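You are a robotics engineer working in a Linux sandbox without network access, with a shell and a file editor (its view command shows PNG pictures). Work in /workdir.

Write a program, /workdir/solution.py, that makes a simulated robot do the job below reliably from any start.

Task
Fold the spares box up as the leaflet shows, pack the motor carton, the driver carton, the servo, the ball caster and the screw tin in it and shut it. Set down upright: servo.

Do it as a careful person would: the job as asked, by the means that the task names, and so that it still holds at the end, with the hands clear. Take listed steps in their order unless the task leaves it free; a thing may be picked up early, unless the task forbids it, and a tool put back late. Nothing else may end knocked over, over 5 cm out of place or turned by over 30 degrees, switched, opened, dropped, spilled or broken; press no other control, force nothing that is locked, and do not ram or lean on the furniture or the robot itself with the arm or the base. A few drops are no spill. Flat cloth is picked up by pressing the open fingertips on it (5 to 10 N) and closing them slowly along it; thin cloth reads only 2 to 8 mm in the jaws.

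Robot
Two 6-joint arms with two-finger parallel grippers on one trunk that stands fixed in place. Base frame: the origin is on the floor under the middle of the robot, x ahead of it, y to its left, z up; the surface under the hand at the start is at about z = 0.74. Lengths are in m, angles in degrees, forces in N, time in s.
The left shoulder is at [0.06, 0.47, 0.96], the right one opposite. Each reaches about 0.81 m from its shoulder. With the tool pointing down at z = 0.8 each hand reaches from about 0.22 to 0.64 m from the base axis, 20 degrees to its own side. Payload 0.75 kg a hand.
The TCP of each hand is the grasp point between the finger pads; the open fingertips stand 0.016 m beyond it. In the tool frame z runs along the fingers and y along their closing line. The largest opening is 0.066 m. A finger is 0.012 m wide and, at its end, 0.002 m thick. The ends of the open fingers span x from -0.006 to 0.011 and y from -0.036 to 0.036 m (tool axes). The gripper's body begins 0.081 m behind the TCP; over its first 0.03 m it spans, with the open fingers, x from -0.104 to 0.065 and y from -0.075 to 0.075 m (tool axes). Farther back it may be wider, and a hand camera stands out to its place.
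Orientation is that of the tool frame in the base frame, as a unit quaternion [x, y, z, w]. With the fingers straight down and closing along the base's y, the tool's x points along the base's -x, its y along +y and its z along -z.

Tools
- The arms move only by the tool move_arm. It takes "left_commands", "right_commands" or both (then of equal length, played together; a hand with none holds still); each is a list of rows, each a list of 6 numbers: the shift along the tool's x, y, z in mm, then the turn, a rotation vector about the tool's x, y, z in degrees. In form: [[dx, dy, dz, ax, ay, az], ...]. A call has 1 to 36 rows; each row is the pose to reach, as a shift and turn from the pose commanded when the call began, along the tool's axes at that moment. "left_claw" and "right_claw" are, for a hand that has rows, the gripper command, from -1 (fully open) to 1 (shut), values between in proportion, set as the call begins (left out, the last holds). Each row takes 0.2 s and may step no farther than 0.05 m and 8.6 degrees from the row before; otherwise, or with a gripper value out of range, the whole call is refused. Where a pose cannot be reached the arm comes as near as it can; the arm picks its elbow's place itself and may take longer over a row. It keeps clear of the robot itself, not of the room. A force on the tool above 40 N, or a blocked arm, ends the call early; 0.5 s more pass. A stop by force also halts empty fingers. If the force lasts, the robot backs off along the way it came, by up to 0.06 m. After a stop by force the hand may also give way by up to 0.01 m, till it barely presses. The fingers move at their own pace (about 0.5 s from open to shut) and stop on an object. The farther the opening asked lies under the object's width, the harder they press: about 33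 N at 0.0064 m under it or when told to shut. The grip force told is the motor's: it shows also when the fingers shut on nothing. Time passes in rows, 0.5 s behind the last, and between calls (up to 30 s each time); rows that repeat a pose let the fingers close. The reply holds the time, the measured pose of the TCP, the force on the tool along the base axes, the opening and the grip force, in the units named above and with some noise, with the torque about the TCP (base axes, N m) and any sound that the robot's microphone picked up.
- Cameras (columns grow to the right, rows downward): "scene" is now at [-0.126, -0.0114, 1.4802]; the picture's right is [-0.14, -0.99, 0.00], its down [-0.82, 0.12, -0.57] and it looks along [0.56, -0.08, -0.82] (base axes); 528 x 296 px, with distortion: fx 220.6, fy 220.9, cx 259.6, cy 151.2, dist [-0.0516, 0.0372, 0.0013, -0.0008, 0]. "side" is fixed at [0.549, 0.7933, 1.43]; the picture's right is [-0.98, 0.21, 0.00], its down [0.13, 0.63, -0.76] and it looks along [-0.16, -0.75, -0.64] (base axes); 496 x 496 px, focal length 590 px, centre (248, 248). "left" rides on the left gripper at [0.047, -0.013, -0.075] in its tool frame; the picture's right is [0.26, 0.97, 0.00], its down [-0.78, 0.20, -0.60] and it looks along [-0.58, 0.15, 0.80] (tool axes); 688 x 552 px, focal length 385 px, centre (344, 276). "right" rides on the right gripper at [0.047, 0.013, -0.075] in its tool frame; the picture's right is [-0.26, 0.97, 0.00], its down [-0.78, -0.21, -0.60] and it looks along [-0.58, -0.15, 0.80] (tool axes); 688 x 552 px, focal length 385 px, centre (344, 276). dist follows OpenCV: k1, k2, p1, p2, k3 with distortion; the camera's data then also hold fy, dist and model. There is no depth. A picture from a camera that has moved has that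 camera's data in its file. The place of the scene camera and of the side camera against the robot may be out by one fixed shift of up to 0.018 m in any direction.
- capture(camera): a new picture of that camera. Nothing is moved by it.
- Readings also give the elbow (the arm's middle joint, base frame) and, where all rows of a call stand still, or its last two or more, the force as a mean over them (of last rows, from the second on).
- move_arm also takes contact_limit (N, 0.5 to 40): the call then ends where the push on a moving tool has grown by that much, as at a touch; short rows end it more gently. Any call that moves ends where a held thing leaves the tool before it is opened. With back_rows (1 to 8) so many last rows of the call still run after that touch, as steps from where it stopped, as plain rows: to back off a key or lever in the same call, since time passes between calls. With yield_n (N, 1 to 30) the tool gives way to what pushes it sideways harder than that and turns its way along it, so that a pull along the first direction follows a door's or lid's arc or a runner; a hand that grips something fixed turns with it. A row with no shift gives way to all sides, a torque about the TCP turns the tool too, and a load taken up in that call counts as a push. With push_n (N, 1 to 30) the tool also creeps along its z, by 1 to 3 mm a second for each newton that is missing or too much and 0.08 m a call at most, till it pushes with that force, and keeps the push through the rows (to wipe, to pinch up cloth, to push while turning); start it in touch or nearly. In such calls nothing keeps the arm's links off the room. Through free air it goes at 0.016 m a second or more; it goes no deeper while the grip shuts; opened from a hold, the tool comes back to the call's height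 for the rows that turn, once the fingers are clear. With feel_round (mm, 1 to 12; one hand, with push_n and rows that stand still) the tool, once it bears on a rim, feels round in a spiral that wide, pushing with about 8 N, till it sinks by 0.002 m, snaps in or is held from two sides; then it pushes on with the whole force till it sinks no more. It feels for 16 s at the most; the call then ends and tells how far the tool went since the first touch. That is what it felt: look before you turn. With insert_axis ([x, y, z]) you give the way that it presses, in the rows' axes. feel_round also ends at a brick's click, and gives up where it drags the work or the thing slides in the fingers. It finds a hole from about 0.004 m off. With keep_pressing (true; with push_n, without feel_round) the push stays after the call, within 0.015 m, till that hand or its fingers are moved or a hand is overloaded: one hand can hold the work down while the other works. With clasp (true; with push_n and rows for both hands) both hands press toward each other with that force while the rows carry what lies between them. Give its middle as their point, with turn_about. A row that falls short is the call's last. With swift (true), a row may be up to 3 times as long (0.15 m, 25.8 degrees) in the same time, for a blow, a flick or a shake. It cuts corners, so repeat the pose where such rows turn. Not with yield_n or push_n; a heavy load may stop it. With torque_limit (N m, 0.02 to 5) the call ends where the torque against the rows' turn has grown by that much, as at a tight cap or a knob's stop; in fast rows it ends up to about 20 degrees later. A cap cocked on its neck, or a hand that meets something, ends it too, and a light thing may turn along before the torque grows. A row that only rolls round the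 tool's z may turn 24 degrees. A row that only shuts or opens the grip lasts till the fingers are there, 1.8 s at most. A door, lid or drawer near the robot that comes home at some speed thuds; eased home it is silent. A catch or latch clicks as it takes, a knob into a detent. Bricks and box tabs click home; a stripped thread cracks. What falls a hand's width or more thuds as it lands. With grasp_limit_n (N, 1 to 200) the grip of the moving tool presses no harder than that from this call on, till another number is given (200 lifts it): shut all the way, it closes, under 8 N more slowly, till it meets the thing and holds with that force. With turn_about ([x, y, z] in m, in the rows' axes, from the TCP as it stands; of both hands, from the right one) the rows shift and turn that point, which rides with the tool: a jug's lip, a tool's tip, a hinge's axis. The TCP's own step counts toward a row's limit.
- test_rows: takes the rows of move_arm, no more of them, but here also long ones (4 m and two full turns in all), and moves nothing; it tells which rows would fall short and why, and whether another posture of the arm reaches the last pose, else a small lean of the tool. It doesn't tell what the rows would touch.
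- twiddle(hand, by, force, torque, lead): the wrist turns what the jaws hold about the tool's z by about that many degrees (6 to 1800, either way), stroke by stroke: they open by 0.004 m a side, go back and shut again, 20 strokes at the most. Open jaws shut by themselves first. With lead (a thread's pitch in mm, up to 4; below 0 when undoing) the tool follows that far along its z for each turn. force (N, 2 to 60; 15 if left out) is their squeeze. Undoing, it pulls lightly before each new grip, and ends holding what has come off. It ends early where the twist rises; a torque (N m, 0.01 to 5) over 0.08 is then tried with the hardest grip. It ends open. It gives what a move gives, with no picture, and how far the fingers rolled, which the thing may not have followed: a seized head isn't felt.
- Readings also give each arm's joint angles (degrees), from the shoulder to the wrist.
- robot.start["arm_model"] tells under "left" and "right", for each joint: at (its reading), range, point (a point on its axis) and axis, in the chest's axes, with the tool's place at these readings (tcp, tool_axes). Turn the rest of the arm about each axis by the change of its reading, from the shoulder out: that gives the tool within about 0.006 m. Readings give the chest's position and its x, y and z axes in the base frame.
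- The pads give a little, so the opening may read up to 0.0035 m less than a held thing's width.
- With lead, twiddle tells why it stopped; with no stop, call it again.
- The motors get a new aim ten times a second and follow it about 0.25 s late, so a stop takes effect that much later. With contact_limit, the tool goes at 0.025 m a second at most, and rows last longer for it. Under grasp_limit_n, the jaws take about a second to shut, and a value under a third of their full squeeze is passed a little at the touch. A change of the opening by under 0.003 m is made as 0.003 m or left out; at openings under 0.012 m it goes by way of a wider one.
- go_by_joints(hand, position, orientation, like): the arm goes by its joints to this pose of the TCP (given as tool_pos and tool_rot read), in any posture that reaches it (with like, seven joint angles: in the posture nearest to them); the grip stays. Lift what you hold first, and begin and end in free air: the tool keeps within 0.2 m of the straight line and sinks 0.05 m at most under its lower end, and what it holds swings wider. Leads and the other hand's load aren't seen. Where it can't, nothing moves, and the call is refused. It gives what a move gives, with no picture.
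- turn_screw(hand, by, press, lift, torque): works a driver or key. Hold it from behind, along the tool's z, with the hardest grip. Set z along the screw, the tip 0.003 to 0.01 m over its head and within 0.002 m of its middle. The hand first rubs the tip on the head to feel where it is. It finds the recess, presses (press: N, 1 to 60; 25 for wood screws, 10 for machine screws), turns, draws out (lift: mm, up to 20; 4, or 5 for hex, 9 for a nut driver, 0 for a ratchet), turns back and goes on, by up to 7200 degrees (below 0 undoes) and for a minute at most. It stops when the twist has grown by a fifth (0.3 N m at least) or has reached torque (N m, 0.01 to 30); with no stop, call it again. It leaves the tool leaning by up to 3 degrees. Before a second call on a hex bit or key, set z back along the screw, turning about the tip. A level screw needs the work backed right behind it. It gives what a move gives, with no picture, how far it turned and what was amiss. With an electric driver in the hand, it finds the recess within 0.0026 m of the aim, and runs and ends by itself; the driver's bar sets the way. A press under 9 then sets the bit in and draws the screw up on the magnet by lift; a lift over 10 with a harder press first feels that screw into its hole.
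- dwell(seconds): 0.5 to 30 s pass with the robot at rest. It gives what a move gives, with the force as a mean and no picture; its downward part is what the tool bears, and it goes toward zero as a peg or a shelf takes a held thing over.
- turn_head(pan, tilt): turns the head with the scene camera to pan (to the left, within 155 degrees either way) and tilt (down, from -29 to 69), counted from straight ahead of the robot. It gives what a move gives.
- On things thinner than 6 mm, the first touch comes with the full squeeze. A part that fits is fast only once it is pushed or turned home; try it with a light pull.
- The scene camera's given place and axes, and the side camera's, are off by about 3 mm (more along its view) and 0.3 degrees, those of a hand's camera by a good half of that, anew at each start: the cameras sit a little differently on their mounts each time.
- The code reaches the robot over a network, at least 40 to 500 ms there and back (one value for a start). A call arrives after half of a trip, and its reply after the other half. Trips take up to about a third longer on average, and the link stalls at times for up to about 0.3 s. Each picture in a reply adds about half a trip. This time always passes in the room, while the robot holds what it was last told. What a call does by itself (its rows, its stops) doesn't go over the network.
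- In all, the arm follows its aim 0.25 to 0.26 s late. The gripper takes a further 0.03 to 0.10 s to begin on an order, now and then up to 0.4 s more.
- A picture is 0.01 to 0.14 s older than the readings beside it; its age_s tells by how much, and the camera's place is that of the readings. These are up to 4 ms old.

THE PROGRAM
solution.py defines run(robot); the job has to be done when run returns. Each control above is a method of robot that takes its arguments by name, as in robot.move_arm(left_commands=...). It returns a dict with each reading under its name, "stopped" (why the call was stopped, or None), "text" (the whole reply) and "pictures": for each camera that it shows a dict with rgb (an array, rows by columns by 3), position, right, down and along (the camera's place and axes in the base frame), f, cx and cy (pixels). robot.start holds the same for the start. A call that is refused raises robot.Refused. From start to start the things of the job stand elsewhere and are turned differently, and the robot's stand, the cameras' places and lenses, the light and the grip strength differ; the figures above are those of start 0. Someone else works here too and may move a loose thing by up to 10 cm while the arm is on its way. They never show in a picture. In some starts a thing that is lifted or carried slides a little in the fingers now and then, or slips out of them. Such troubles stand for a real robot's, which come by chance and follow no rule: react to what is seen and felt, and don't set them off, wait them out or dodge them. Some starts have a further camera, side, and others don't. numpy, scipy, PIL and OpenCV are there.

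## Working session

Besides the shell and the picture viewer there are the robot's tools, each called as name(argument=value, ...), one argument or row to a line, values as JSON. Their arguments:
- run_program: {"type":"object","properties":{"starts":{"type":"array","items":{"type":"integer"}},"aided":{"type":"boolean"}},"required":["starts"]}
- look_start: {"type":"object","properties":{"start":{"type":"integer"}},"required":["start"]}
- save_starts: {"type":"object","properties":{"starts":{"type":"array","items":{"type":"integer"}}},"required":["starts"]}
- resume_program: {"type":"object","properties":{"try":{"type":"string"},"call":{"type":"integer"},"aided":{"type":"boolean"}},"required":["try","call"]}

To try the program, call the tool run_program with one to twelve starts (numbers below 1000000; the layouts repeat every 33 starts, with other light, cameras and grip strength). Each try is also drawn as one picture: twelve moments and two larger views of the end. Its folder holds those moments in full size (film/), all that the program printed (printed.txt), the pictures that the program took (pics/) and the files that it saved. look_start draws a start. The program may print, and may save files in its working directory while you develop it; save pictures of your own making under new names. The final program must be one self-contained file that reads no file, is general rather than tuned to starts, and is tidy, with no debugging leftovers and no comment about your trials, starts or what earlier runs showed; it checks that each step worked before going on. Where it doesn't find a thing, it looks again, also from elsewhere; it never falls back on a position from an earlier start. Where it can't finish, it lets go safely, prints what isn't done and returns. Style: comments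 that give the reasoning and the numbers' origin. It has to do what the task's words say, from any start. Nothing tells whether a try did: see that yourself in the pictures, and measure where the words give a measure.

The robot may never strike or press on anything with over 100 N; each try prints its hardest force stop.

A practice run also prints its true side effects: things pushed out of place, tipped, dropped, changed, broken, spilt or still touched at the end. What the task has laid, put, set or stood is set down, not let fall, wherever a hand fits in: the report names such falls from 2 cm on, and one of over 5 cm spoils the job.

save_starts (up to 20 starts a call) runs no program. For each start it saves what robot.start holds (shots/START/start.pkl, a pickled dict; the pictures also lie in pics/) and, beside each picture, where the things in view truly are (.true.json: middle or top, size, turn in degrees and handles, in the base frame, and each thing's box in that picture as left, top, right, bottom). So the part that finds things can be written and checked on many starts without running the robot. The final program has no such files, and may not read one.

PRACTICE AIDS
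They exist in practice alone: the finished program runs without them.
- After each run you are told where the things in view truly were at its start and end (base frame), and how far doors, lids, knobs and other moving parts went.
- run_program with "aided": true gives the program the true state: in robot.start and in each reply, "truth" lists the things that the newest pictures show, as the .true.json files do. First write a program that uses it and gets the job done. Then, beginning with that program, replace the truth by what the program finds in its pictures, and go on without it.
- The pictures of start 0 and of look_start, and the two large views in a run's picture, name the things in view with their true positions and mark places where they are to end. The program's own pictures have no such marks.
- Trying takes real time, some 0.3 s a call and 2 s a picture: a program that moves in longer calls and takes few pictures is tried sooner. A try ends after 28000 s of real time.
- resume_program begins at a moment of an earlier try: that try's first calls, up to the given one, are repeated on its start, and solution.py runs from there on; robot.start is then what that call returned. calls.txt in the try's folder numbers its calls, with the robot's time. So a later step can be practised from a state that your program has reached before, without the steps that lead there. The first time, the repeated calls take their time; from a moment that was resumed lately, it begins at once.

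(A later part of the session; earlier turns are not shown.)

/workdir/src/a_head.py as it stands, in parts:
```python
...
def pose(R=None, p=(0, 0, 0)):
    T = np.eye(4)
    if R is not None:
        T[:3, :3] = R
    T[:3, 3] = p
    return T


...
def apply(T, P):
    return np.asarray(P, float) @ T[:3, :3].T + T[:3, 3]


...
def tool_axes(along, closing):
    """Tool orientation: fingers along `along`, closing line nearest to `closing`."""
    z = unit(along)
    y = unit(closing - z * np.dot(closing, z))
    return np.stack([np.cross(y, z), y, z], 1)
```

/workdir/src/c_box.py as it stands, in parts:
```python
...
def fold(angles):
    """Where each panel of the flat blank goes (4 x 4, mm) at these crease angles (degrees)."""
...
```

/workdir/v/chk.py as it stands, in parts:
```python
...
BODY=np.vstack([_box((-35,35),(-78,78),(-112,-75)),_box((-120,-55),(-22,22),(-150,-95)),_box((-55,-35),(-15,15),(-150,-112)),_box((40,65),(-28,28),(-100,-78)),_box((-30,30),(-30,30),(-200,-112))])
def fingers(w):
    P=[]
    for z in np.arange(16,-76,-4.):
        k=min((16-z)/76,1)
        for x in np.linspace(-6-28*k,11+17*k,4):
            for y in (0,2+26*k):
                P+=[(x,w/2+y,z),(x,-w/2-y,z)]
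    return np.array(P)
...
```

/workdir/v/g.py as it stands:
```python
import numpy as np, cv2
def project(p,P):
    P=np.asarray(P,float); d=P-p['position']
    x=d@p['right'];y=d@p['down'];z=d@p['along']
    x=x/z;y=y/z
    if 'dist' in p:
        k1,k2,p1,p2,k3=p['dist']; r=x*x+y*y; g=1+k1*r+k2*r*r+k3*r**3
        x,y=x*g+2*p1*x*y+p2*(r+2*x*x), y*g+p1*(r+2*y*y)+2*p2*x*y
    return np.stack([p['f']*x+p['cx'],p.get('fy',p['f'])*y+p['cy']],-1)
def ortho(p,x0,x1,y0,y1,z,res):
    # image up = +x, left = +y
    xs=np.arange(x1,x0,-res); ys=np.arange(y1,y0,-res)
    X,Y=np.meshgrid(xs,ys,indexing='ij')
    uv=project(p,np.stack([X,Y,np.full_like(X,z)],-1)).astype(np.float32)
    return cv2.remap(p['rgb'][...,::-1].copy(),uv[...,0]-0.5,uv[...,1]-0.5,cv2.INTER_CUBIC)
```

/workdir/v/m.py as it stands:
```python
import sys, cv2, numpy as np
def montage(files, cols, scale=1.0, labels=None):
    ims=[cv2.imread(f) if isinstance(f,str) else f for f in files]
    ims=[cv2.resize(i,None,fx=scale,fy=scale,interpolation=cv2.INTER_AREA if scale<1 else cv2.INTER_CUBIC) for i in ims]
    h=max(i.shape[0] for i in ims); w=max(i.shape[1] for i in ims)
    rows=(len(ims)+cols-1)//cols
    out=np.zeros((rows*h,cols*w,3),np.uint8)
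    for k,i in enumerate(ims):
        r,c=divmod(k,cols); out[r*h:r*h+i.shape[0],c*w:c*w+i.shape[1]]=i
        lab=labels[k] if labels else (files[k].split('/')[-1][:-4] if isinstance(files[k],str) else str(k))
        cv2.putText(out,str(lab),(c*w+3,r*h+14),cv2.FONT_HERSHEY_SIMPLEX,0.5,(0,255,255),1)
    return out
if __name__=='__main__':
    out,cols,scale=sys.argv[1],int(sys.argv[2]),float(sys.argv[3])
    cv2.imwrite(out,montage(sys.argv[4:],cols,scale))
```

```bash
cd /workdir
cat > /tmp/t1.py <<'E'
import sys; sys.path.insert(0,'/workdir/v')
from dry import *
F=fingers(3)
for sg,held in ((0,(107,225)),(20,(107,228)),(35,(108,232)),(50,(109,234)),(60,(111,236)),(75,(114,236)),(90,(116,236))):
  for c in (1,-1):
    o=[]
    for th in (100,110,120,130,137,145,152):
        fr=fold({('wing',1):th,'flap':-12});W=fr['wing',1]
        R=tool_axes(-np.cos(sg*DEG)*W[:3,0]-np.sin(sg*DEG)*V,c*W[:3,2]);T=pose(R,apply(W,[*held,1.5])-R@TIP*1000)
        P=apply(T,np.vstack([F,BODY]));r=[]
        for n in ('lid','flap'):
            Q=apply(inv(fr[n]),P);poly=np.array(PANELS[n][3],np.float32)
            m=np.array([cv2.pointPolygonTest(poly,(float(a),float(b)),False)>=0 for a,b in Q[:,:2]])
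            r.append(Q[m,2].min()-3 if m.any() else 99)
        o.append('%d:%.0f/%.0f'%(th,*r))
    print(sg,c,' '.join(o))
E
python3 /tmp/t1.py
```

```text
0 1 100:18/127 110:16/117 120:14/105 130:12/87 137:10/74 145:-2/-2 152:-18/-18
0 -1 100:18/99 110:16/99 120:14/86 130:12/70 137:10/59 145:-2/42 152:-18/29
20 1 100:14/60 110:13/50 120:11/40 130:9/25 137:7/11 145:-6/-6 152:-22/-21
20 -1 100:16/82 110:14/65 120:12/46 130:10/25 137:8/11 145:-6/-6 152:-21/-21
35 1 100:12/33 110:11/28 120:9/23 130:8/16 137:6/6 145:-1/-8 152:-17/-22
35 -1 100:15/49 110:14/43 120:12/33 130:10/20 137:8/6 145:-0/-8 152:-17/-22
50 1 100:11/22 110:10/17 120:9/13 130:7/9 137:5/6 145:2/-7 152:-1/-21
50 -1 100:15/32 110:14/28 120:12/21 130:10/15 137:8/6 145:5/-7 152:1/-21
60 1 100:12/16 110:11/13 120:9/10 130:6/6 137:3/3 145:0/-3 152:-2/-4
60 -1 100:16/26 110:15/21 120:13/17 130:11/12 137:8/8 145:4/-3 152:0/-15
75 1 100:10/10 110:8/7 120:5/4 130:2/-1 137:-0/-3 145:-3/-7 152:-5/-9
75 -1 100:18/19 110:15/16 120:12/12 130:8/7 137:5/4 145:2/-0 152:-1/-4
90 1 100:4/-4 110:1/-7 120:-1/-10 130:-4/-13 137:-6/-13 145:-8/-13 152:-9/-14
90 -1 100:13/10 110:10/5 120:6/1 130:3/-4 137:0/-7 145:-3/-9 152:-5/-11
```

```bash
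cd /workdir && ls -lt pics | head -30; ls runs/038_start15/ runs/038_start15/pics | head -40
```

```text
total 3572
-rw-r--r-- 1 agent agent  440839 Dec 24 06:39 t.png
-rw-r--r-- 1 agent agent 3213786 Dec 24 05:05 lay.png
runs/038_start15/:
calls.txt
film
film.png
log.txt
pics
printed.txt
shots.pkl
solution.py

runs/038_start15/pics:
283_scene.json
283_scene.png
284_scene.json
284_scene.png
291_scene.json
291_scene.png
300_scene.json
300_scene.png
327_scene.json
327_scene.png
328_side.json
328_side.png
331_scene.json
331_scene.png
332_side.json
332_side.png
```

```bash
cd /workdir && tail -3 runs/038_start15/calls.txt; python3 - <<'E'
import sys;sys.path.insert(0,'v')
import pickle,glob,numpy as np,cv2,json
from g import project
best=[]
for f in glob.glob('runs/*/pics/*_left.json')+glob.glob('runs/*/pics/*_right.json')+glob.glob('shots/*/pics/*_right.json')+glob.glob('shots/*/pics/*_left.json'):
    p=json.load(open(f))
    if 'along' in p: best.append((p['along'][0],f))
print(sorted(best)[::-1][:6])
E
```

```text
286 713.5 s move_arm
287 713.8 s capture
288 714.1 s capture
[(0.9327, 'runs/004_start26/pics/007_left.json'), (0.9295, 'runs/005_start15/pics/016_left.json'), (0.9284, 'runs/005_start48/pics/015_left.json'), (0.9258, 'runs/005_start81/pics/016_left.json'), (0.9233, 'runs/004_start26/pics/004_left.json'), (0.9091, 'runs/006_start15/pics/034_right.json')]
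```

```bash
cd /workdir && python3 v/m.py pics/t.png 2 1.0 runs/004_start26/pics/007_left.png runs/005_start15/pics/016_left.png
```

```text
(no output)
```

View /workdir/pics/t.png

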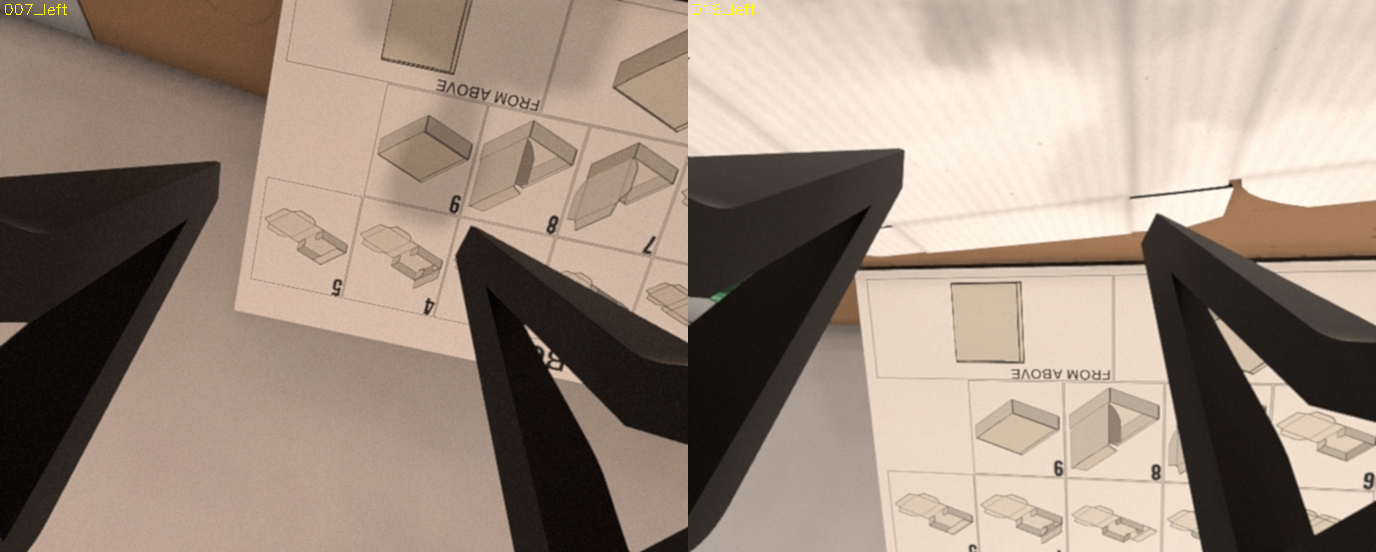

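```bash
cd /workdir && ls -la . src v
```

```text
.:
total 44
drwxr-xr-x  8 agent agent 4096 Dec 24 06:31 .
drwxr-xr-x 22 root  root  4096 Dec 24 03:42 ..
drwxr-xr-x  2 agent agent 4096 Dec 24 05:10 pics
drwxr-xr-x 40 agent agent 4096 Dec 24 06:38 runs
drwxr-xr-x 35 agent agent 4096 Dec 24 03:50 shots
-rw-r--r--  1 agent agent  366 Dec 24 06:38 solution.py
drwxr-xr-x  2 agent agent 4096 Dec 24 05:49 src
drwxr-xr-x  3 agent agent 4096 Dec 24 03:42 start0
drwxr-xr-x  3 agent agent 4096 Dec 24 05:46 v

src:
total 48
drwxr-xr-x 2 agent agent  4096 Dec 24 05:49 .
drwxr-xr-x 8 agent agent  4096 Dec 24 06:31 ..
-rw-r--r-- 1 agent agent  1897 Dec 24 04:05 a_head.py
-rw-r--r-- 1 agent agent 13445 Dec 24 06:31 b_arm.py
-rw-r--r-- 1 agent agent  2462 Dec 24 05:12 c_box.py
-rw-r--r-- 1 agent agent 12483 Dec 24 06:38 f_fold.py

v:
total 23228
drwxr-xr-x 3 agent agent     4096 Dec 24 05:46 .
drwxr-xr-x 8 agent agent     4096 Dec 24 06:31 ..
drwxr-xr-x 2 agent agent     4096 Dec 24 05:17 __pycache__
-rw-r--r-- 1 agent agent  1736304 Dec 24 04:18 a.png
-rw-r--r-- 1 agent agent 19158332 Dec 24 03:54 avg.npy
-rw-r--r-- 1 agent agent      906 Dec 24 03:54 avg.py
-rw-r--r-- 1 agent agent  1287626 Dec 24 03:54 b.png
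-rw-r--r-- 1 agent agent  1476210 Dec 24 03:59 cal.pkl
-rw-r--r-- 1 agent agent     1306 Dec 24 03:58 cal.py
-rw-r--r-- 1 agent agent      955 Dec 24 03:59 cal2.py
-rw-r--r-- 1 agent agent     2342 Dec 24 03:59 cal3.py
-rw-r--r-- 1 agent agent      692 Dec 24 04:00 cal4.py
-rw-r--r-- 1 agent agent     2008 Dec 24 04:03 cal5.py
-rw-r--r-- 1 agent agent      793 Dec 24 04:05 cal6.py
-rw-r--r-- 1 agent agent     2934 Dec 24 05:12 chk.py
-rw-r--r-- 1 agent agent      813 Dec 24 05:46 crop.py
-rw-r--r-- 1 agent agent      210 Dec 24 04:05 dev.py
-rw-r--r-- 1 agent agent     2147 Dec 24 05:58 dry.py
-rw-r--r-- 1 agent agent      517 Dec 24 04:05 err15.pkl
-rw-r--r-- 1 agent agent     5525 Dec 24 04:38 exp.py
-rw-r--r-- 1 agent agent     1138 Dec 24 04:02 fing.py
-rw-r--r-- 1 agent agent     4713 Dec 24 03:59 flat.py
-rw-r--r-- 1 agent agent      702 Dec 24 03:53 g.py
-rw-r--r-- 1 agent agent     1587 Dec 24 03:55 kin.py
-rwxr-xr-x 1 agent agent       62 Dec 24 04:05 last.sh
-rw-r--r-- 1 agent agent     1150 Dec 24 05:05 lay.py
-rw-r--r-- 1 agent agent      877 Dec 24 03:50 m.py
-rw-r--r-- 1 agent agent      654 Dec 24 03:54 show_avg.py
-rw-r--r-- 1 agent agent      736 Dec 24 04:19 stiff.py
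-rw-r--r-- 1 agent agent     4122 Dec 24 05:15 x2.py
```

```bash
cd /workdir && cat src/a_head.py src/b_arm.py
```

```text
import numpy as np
import cv2
from scipy.spatial.transform import Rotation as Rot

HANDS = ("left", "right")
TABLE = 0.74            # height of the table top, as the task gives it
UP = np.array([0.0, 0.0, 1.0])
DEG = np.pi / 180


class GiveUp(Exception):
    """A step could not be done, even after trying again."""


# ---------------------------------------------------------------- geometry

def unit(v):
    v = np.asarray(v, float)
    return v / np.linalg.norm(v, axis=-1, keepdims=True)


def turn(axis, angle):
    """Rotation matrix about a unit axis (Rodrigues), angle in radians."""
    x, y, z = axis
    k = np.array([[0, -z, y], [z, 0, -x], [-y, x, 0]])
    return np.eye(3) + np.sin(angle) * k + (1 - np.cos(angle)) * (k @ k)


def rotvec(R):
    return cv2.Rodrigues(np.ascontiguousarray(R[:3, :3]))[0][:, 0]


def pose(R=None, p=(0, 0, 0)):
    T = np.eye(4)
    if R is not None:
        T[:3, :3] = R
    T[:3, 3] = p
    return T


def twist(x):
    """Pose from a shift and a rotation vector."""
    return pose(cv2.Rodrigues(np.array(x[3:6], float))[0], x[:3])


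def inv(T):
    R = T[:3, :3].T
    return pose(R, -R @ T[:3, 3])


def apply(T, P):
    return np.asarray(P, float) @ T[:3, :3].T + T[:3, 3]


def shifted(T, d):
    return pose(T[:3, :3], T[:3, 3] + d)


def blend(A, B, s):
    R = A[:3, :3] @ cv2.Rodrigues(s * rotvec(A[:3, :3].T @ B[:3, :3]))[0]
    return pose(R, (1 - s) * A[:3, 3] + s * B[:3, 3])


def apart(A, B):
    """Distance and angle between two poses."""
    return np.linalg.norm(A[:3, 3] - B[:3, 3]), np.linalg.norm(rotvec(A[:3, :3].T @ B[:3, :3]))


def wrap(a):
    return (a + np.pi) % (2 * np.pi) - np.pi


def tool_axes(along, closing):
    """Tool orientation: fingers along `along`, closing line nearest to `closing`."""
    z = unit(along)
    y = unit(closing - z * np.dot(closing, z))
    return np.stack([np.cross(y, z), y, z], 1)


# ---------------------------------------------------------------- the arms

JOINTS = [0, 1, 3, 4, 5, 6]     # the third joint of the readings is a dummy
TIP = np.array([0.005, 0.0, 0.016])    # end of the shut fingers in the tool frame
OPEN = 0.066
WRIST = 0.2             # from the TCP back to where the three wrist axes meet


class Arm:
    """Kinematics of one arm, the errors of its readings and the friction of its joints."""

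    # Spread of the error terms before anything is seen: joint zeros (6), shift (3) and
    # tilt (2) of the base, sag of shoulder and elbow per N m (2), scale of the waist (1),
    # and the seat of the hand camera (6). They follow the task's "millimetres and degrees".
    SPREAD = np.r_[np.array([1.2, 1.5, 1.5, 3, 3, 3]) * DEG, [0.004] * 3, [0.5 * DEG] * 2,
                   [0.06 * DEG] * 2, 0.006, [0.0016] * 3, [0.2 * DEG] * 3]

    STIFF = np.array([120.0, 265, 227, 25, 60, 20])     # N m per radian of each joint

    def __init__(self, start, hand):
        self.hand = hand
        self.side = 1 if hand == "left" else -1
        model, chest = start["arm_model"][hand], np.array(start["chest position"])
        self.q0 = np.radians(model["at"])[JOINTS]
        self.points = np.array(model["point"])[JOINTS] + chest
        self.axes = unit(np.array(model["axis"])[JOINTS])
        self.limits = np.radians(model["range"])[JOINTS]
        self.home = pose(Rot.from_matrix(np.array(model["tool_axes"]).T).as_matrix(),
                         model["tcp"] + chest)
        self.shoulder = self.points[1]
        self.mount = pose(Rot.from_euler("ZXZ", [-90 - 14.83 * self.side, 36.65, 180],
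                                         degrees=True).as_matrix(),
                          (0.0474, -0.0126 * self.side, -0.0753))
        self.errors = np.zeros(len(self.SPREAD))
        self.q = self.q0.copy()
        self.command = self.home.copy()     # pose that the motors were last told
        self.goal = None                    # true pose last aimed at
        self.width = start[hand + "_width"]
        self.force = np.zeros(3)
        # Command less reading while a joint turns up or down; refined from every free move.
        self.lag_up = np.radians([0.18, -0.1, 0.12, 0.25, 0.3, 0.15])
        self.lag_down = np.radians([-0.22, -2.3, -0.8, -0.25, -0.4, -0.25])

    def chain(self, q):
        """Nominal tool pose, and each joint's point and axis."""
        R, t = np.eye(3), np.zeros(3)
        points, axes = np.empty((6, 3)), np.empty((6, 3))
        for j in range(6):
            p = self.points[j]
            points[j], axes[j] = R @ p + t, R @ self.axes[j]
            r = turn(self.axes[j], q[j] - self.q0[j])
            t = t + R @ (p - r @ p)
            R = R @ r
        return pose(R, t) @ self.home, points, axes

    def weight(self, q):
        """Rough torque of the arm's own weight on shoulder and elbow (N m)."""
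        _, points, _ = self.chain(q)
        radial = unit(points[4] - points[1] - UP * (points[4] - points[1])[2])
        r = (points - points[1]) @ radial
        elbow = 9.81 * (0.7 * (r[3] - r[2]) + 0.75 * (r[5] - r[2]))
        return np.array([elbow + 9.81 * 1.9 * r[2], elbow])

    def actual(self, q, errors=None):
        """True tool pose at the joint readings q."""
        e = self.errors if errors is None else errors
        bent = q + e[:6]
        bent[0] += e[13] * (q[0] - 0.9)
        bent[1:3] += e[11:13] * (self.weight(q) - (7.0, 3.0))
        base = twist(np.r_[0, 0, 0, e[9:11], 0])
        base[:3, 3] = e[6:9] + self.shoulder - base[:3, :3] @ self.shoulder
        return base @ self.chain(bent)[0]

    def camera(self, q, errors=None):
        e = self.errors if errors is None else errors
        return self.actual(q, e) @ self.mount @ twist(e[14:20])

    def nominal_joints(self, T, q, rounds=40):
        """Damped Newton steps to the joints at which the nominal tool is at T."""
        q = q.copy()
        for _ in range(rounds):
            C, points, axes = self.chain(q)
            miss = np.r_[T[:3, 3] - C[:3, 3], 0.2 * rotvec(T[:3, :3] @ C[:3, :3].T)]
            if miss @ miss < 1e-9:
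                break
            J = np.vstack([np.cross(axes, C[:3, 3] - points).T, 0.2 * axes.T])
            step = np.linalg.solve(J.T @ J + 2e-5 * np.eye(6), J.T @ miss)
            q = np.clip(q + step * min(1, 0.4 / max(abs(step).max(), 1e-9)), *self.limits.T)
        return q, np.linalg.norm(miss)

    def posture(self, T):
        """Joints for T with the elbow up and the wrist bent down, in closed form."""
        centre = T[:3, 3] - WRIST * T[:3, 2]
        q = np.r_[self.q0[0], 0.3, 1.1, 0, 0, 0]
        for _ in range(12):
            _, points, axes = self.chain(q)
            J = np.cross(axes[:3], points[4] - points[:3]).T
            step = np.linalg.solve(J.T @ J + 1e-4 * np.eye(3), J.T @ (centre - points[4]))
            q[:3] = np.clip(q[:3] + np.clip(step, -0.5, 0.5), *self.limits[:3].T)
        C, _, axes = self.chain(q)
        F = np.stack([axes[3], axes[4], np.cross(axes[3], axes[4])], 1)
        q[3:] = Rot.from_matrix(F.T @ T[:3, :3] @ C[:3, :3].T @ F).as_euler("XYX")
        q[5] *= np.sign(axes[3] @ axes[5])
        return np.clip(q, *self.limits.T)

    def solve(self, T, q=None):
        """Joint readings at which the tool truly is at T, and the miss left over."""
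        q = self.q if q is None else q
        for _ in range(6):
            aim = T @ inv(self.actual(q)) @ self.chain(q)[0]
            last, (q, miss) = q, self.nominal_joints(aim, q)
            if abs(q - last).max() < 0.004:
                break
        return q, miss

    def read(self, reply):
        """The pose reading is finer than the joint readings, so it is used to refine them."""
        h = self.hand
        T = pose(Rot.from_quat(reply[h + "_tool_rot"]).as_matrix(), reply[h + "_tool_pos"])
        q = np.radians(reply[h + "_joint angles"])[JOINTS]
        C, points, axes = self.chain(q)
        w = np.array([1 / 1e-4] * 3 + [1 / 1e-3] * 3)
        J = np.vstack([np.cross(axes, C[:3, 3] - points).T, axes.T]) * w[:, None]
        miss = np.r_[T[:3, 3] - C[:3, 3], rotvec(T[:3, :3] @ C[:3, :3].T)] * w
        self.q = q + np.linalg.solve(J.T @ J + np.eye(6) / 1e-3 ** 2, J.T @ miss)
        self.width = reply[h + "_width"]
        self.force = np.array(reply.get(h + "_mean force", reply[h + "_contact_force"]), float)

    @property
    def now(self):
        return self.actual(self.q)

    def lags(self, q):
        """Lag when turning up and down; the shoulder's grows with the weight on it."""
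        scale = np.ones(6)
        scale[1] = 0.45 + 0.55 * self.weight(q)[0] / 7.0
        return self.lag_up * scale, self.lag_down * scale, scale

    def commands(self, poses, hold, relax, push=None, firm=True):
        """Motor poses that lead the tool through the true poses in spite of friction.

        A joint starts to turn only when its command leads it by the lag, so the lag is
        added in the direction in which each joint has to go. With `relax` the command
        then returns to the middle of that band, where the joints do not creep.
        """
        q = at = self.q
        lead = np.zeros(6)
        moved = np.zeros(6)
        out = []
        for T in poses:
            q, miss = self.solve(T, q)
            if miss > 0.004:
                raise GiveUp(f"the {self.hand} arm cannot reach {T[:3, 3].round(3)}")
            step = q - at
            go = abs(step) > 0.04 * DEG
            moved = np.where(go, np.where(np.sign(step) == lead, moved, 0) + abs(step), moved)
            lead = np.where(go, np.sign(step), lead)
            at = np.where(go, q, at)
            up, down, _ = self.lags(q)
            bend = np.zeros(6)
            if push is not None:
                C, points, axes = self.chain(q)
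                bend = np.cross(axes, apply(C, TIP) - points) @ push / self.STIFF
                if firm:
                    lead[1] = np.sign(bend[1])
            out.append(self.chain(q + bend + (up + down) / 2 + lead * (up - down) / 2)[0])
        self.aim = (q, lead, moved)
        out += [out[-1]] * hold
        if relax:
            out.append(self.chain(q + (up + down) / 2)[0])
        return out

    def learn(self):
        """Refine the lags from where a move through free air has ended."""
        q, lead, moved = self.aim
        miss = np.clip((q - self.q) / self.lags(q)[2], -0.6 * DEG, 0.6 * DEG)
        gain = np.where(moved > 1.0 * DEG, 0.25, 0.0)
        self.lag_up += gain * miss * (lead > 0)
        self.lag_down += gain * miss * (lead < 0)
        self.lag_down = np.minimum(self.lag_down, self.lag_up)


def line(A, poses, step, angle=7 * DEG):
    """Poses from A through `poses`, no more than `step` apart."""
    out = []
    for B in poses:
        d, a = apart(A, B)
        n = int(max(d / step, a / angle) - 1e-6) + 1
        out += [blend(A, B, (i + 1) / n) for i in range(n)]
        A = B
    return out


class Body:
    """Moves the two arms in terms of true poses."""

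    def __init__(self, robot):
        self.robot = robot
        self.arms = {h: Arm(robot.start, h) for h in HANDS}
        self.take(robot.start)

    def take(self, reply):
        self.reply = reply
        for arm in self.arms.values():
            arm.read(reply)
        return reply

    def send(self, commands, claws=None, **extra):
        """Play motor poses; the shorter list waits at its end."""
        commands = {h: list(c) for h, c in commands.items()}
        n = max(len(c) for c in commands.values())
        last = {h: self.arms[h].command for h in commands}
        rows = []
        for i in range(n):
            # A row may step 0.05 m and 8.6 degrees; longer steps are split.
            nxt = {h: c[min(i, len(c) - 1)] for h, c in commands.items()}
            gaps = [apart(last[h], nxt[h]) for h in nxt]
            k = int(max(max(d / 0.048, a / (8.3 * DEG)) for d, a in gaps)) + 1
            rows += [{h: blend(last[h], nxt[h], (j + 1) / k) for h in nxt} for j in range(k)]
            last = nxt
        for i in range(0, len(rows), 36):
            part, call = rows[i:i + 36], dict(extra)
            for h in commands:
                origin = inv(self.arms[h].command)
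                steps = [origin @ row[h] for row in part]
                call[h + "_commands"] = [np.r_[E[:3, 3] * 1000, rotvec(E) / DEG].tolist() for E in steps]
                self.arms[h].command = part[-1][h]
                if claws and h in claws:
                    call[h + "_claw"] = float(np.clip(1 - 2 * claws[h] / OPEN, -1, 1))
            if self.take(self.robot.move_arm(**call))["stopped"]:
                return self.stopped(HANDS)
        return True

    def stopped(self, hands):
        print("stopped:", self.reply["stopped"])
        for h in hands:
            arm = self.arms[h]
            arm.command, arm.goal = arm.chain(arm.q)[0], arm.now
        return False

    def follow(self, paths, step=0.03, claws=None, hold=1, relax=True, free=False, push={}, onward=False, firm=True, **extra):
        """Lead each hand through its true poses. `free` says that nothing is touched."""
        commands = {}
        for h, poses in paths.items():
            arm = self.arms[h]
            commands[h] = arm.commands(line(arm.goal if onward else arm.now, poses, step), hold, relax and h not in push, push.get(h), firm)
            arm.goal = poses[-1]
        done = self.send(commands, claws, **extra)
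        if done and free:
            for h in paths:
                self.arms[h].learn()
        return done

    def press(self, hand, poses, push=(0, 0, 0), most=20, claws=None, **extra):
        """Go from pose to pose against a spring, finding the force it takes from the arm's give."""
        arm, push = self.arms[hand], np.array(push, float)
        for T in poses:
            if not self.follow({hand: [T]}, step=0.008, onward=True, push={hand: push}, hold=0, claws=claws, firm=False, **extra):
                break
            C, points, axes = arm.chain(arm.q)
            J = np.cross(axes, apply(C, TIP) - points)
            push = push + 0.6 * np.linalg.solve(J.T / arm.STIFF @ J, apply(T, TIP) - apply(arm.now, TIP))
            push *= min(1, most / max(np.linalg.norm(push), 1e-6))
            self.note("  press %s %s" % (push.round(), (1000 * (apply(arm.now, TIP) - apply(T, TIP))).round()), hand)
        return push

    def settle(self, hand, T, within=0.001, tries=3):
        """Repeat the aim until the readings put the fingertips within reach of it."""
        arm = self.arms[hand]
        for _ in range(tries):
            if np.linalg.norm(apply(arm.now, TIP) - apply(T, TIP)) < within:
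                return True
            self.follow({hand: [T]})
        return False

    def jump(self, hand, T):
        """Go by the joints through free air; this also fixes what the motors are told."""
        arm = self.arms[hand]
        q, miss = arm.solve(T, arm.posture(T))
        up, down, _ = arm.lags(q)
        C = arm.chain(q + (up + down) / 2)[0]
        self.take(self.robot.go_by_joints(
            hand=hand, position=C[:3, 3].tolist(), orientation=Rot.from_matrix(C[:3, :3]).as_quat().tolist(),
            like=np.insert(np.degrees(q), 2, 0).tolist()))
        arm.command, arm.goal = C, T

    def grip(self, hand, width, rows=3, **extra):
        self.send({hand: [self.arms[hand].command] * rows}, {hand: width}, **extra)
```

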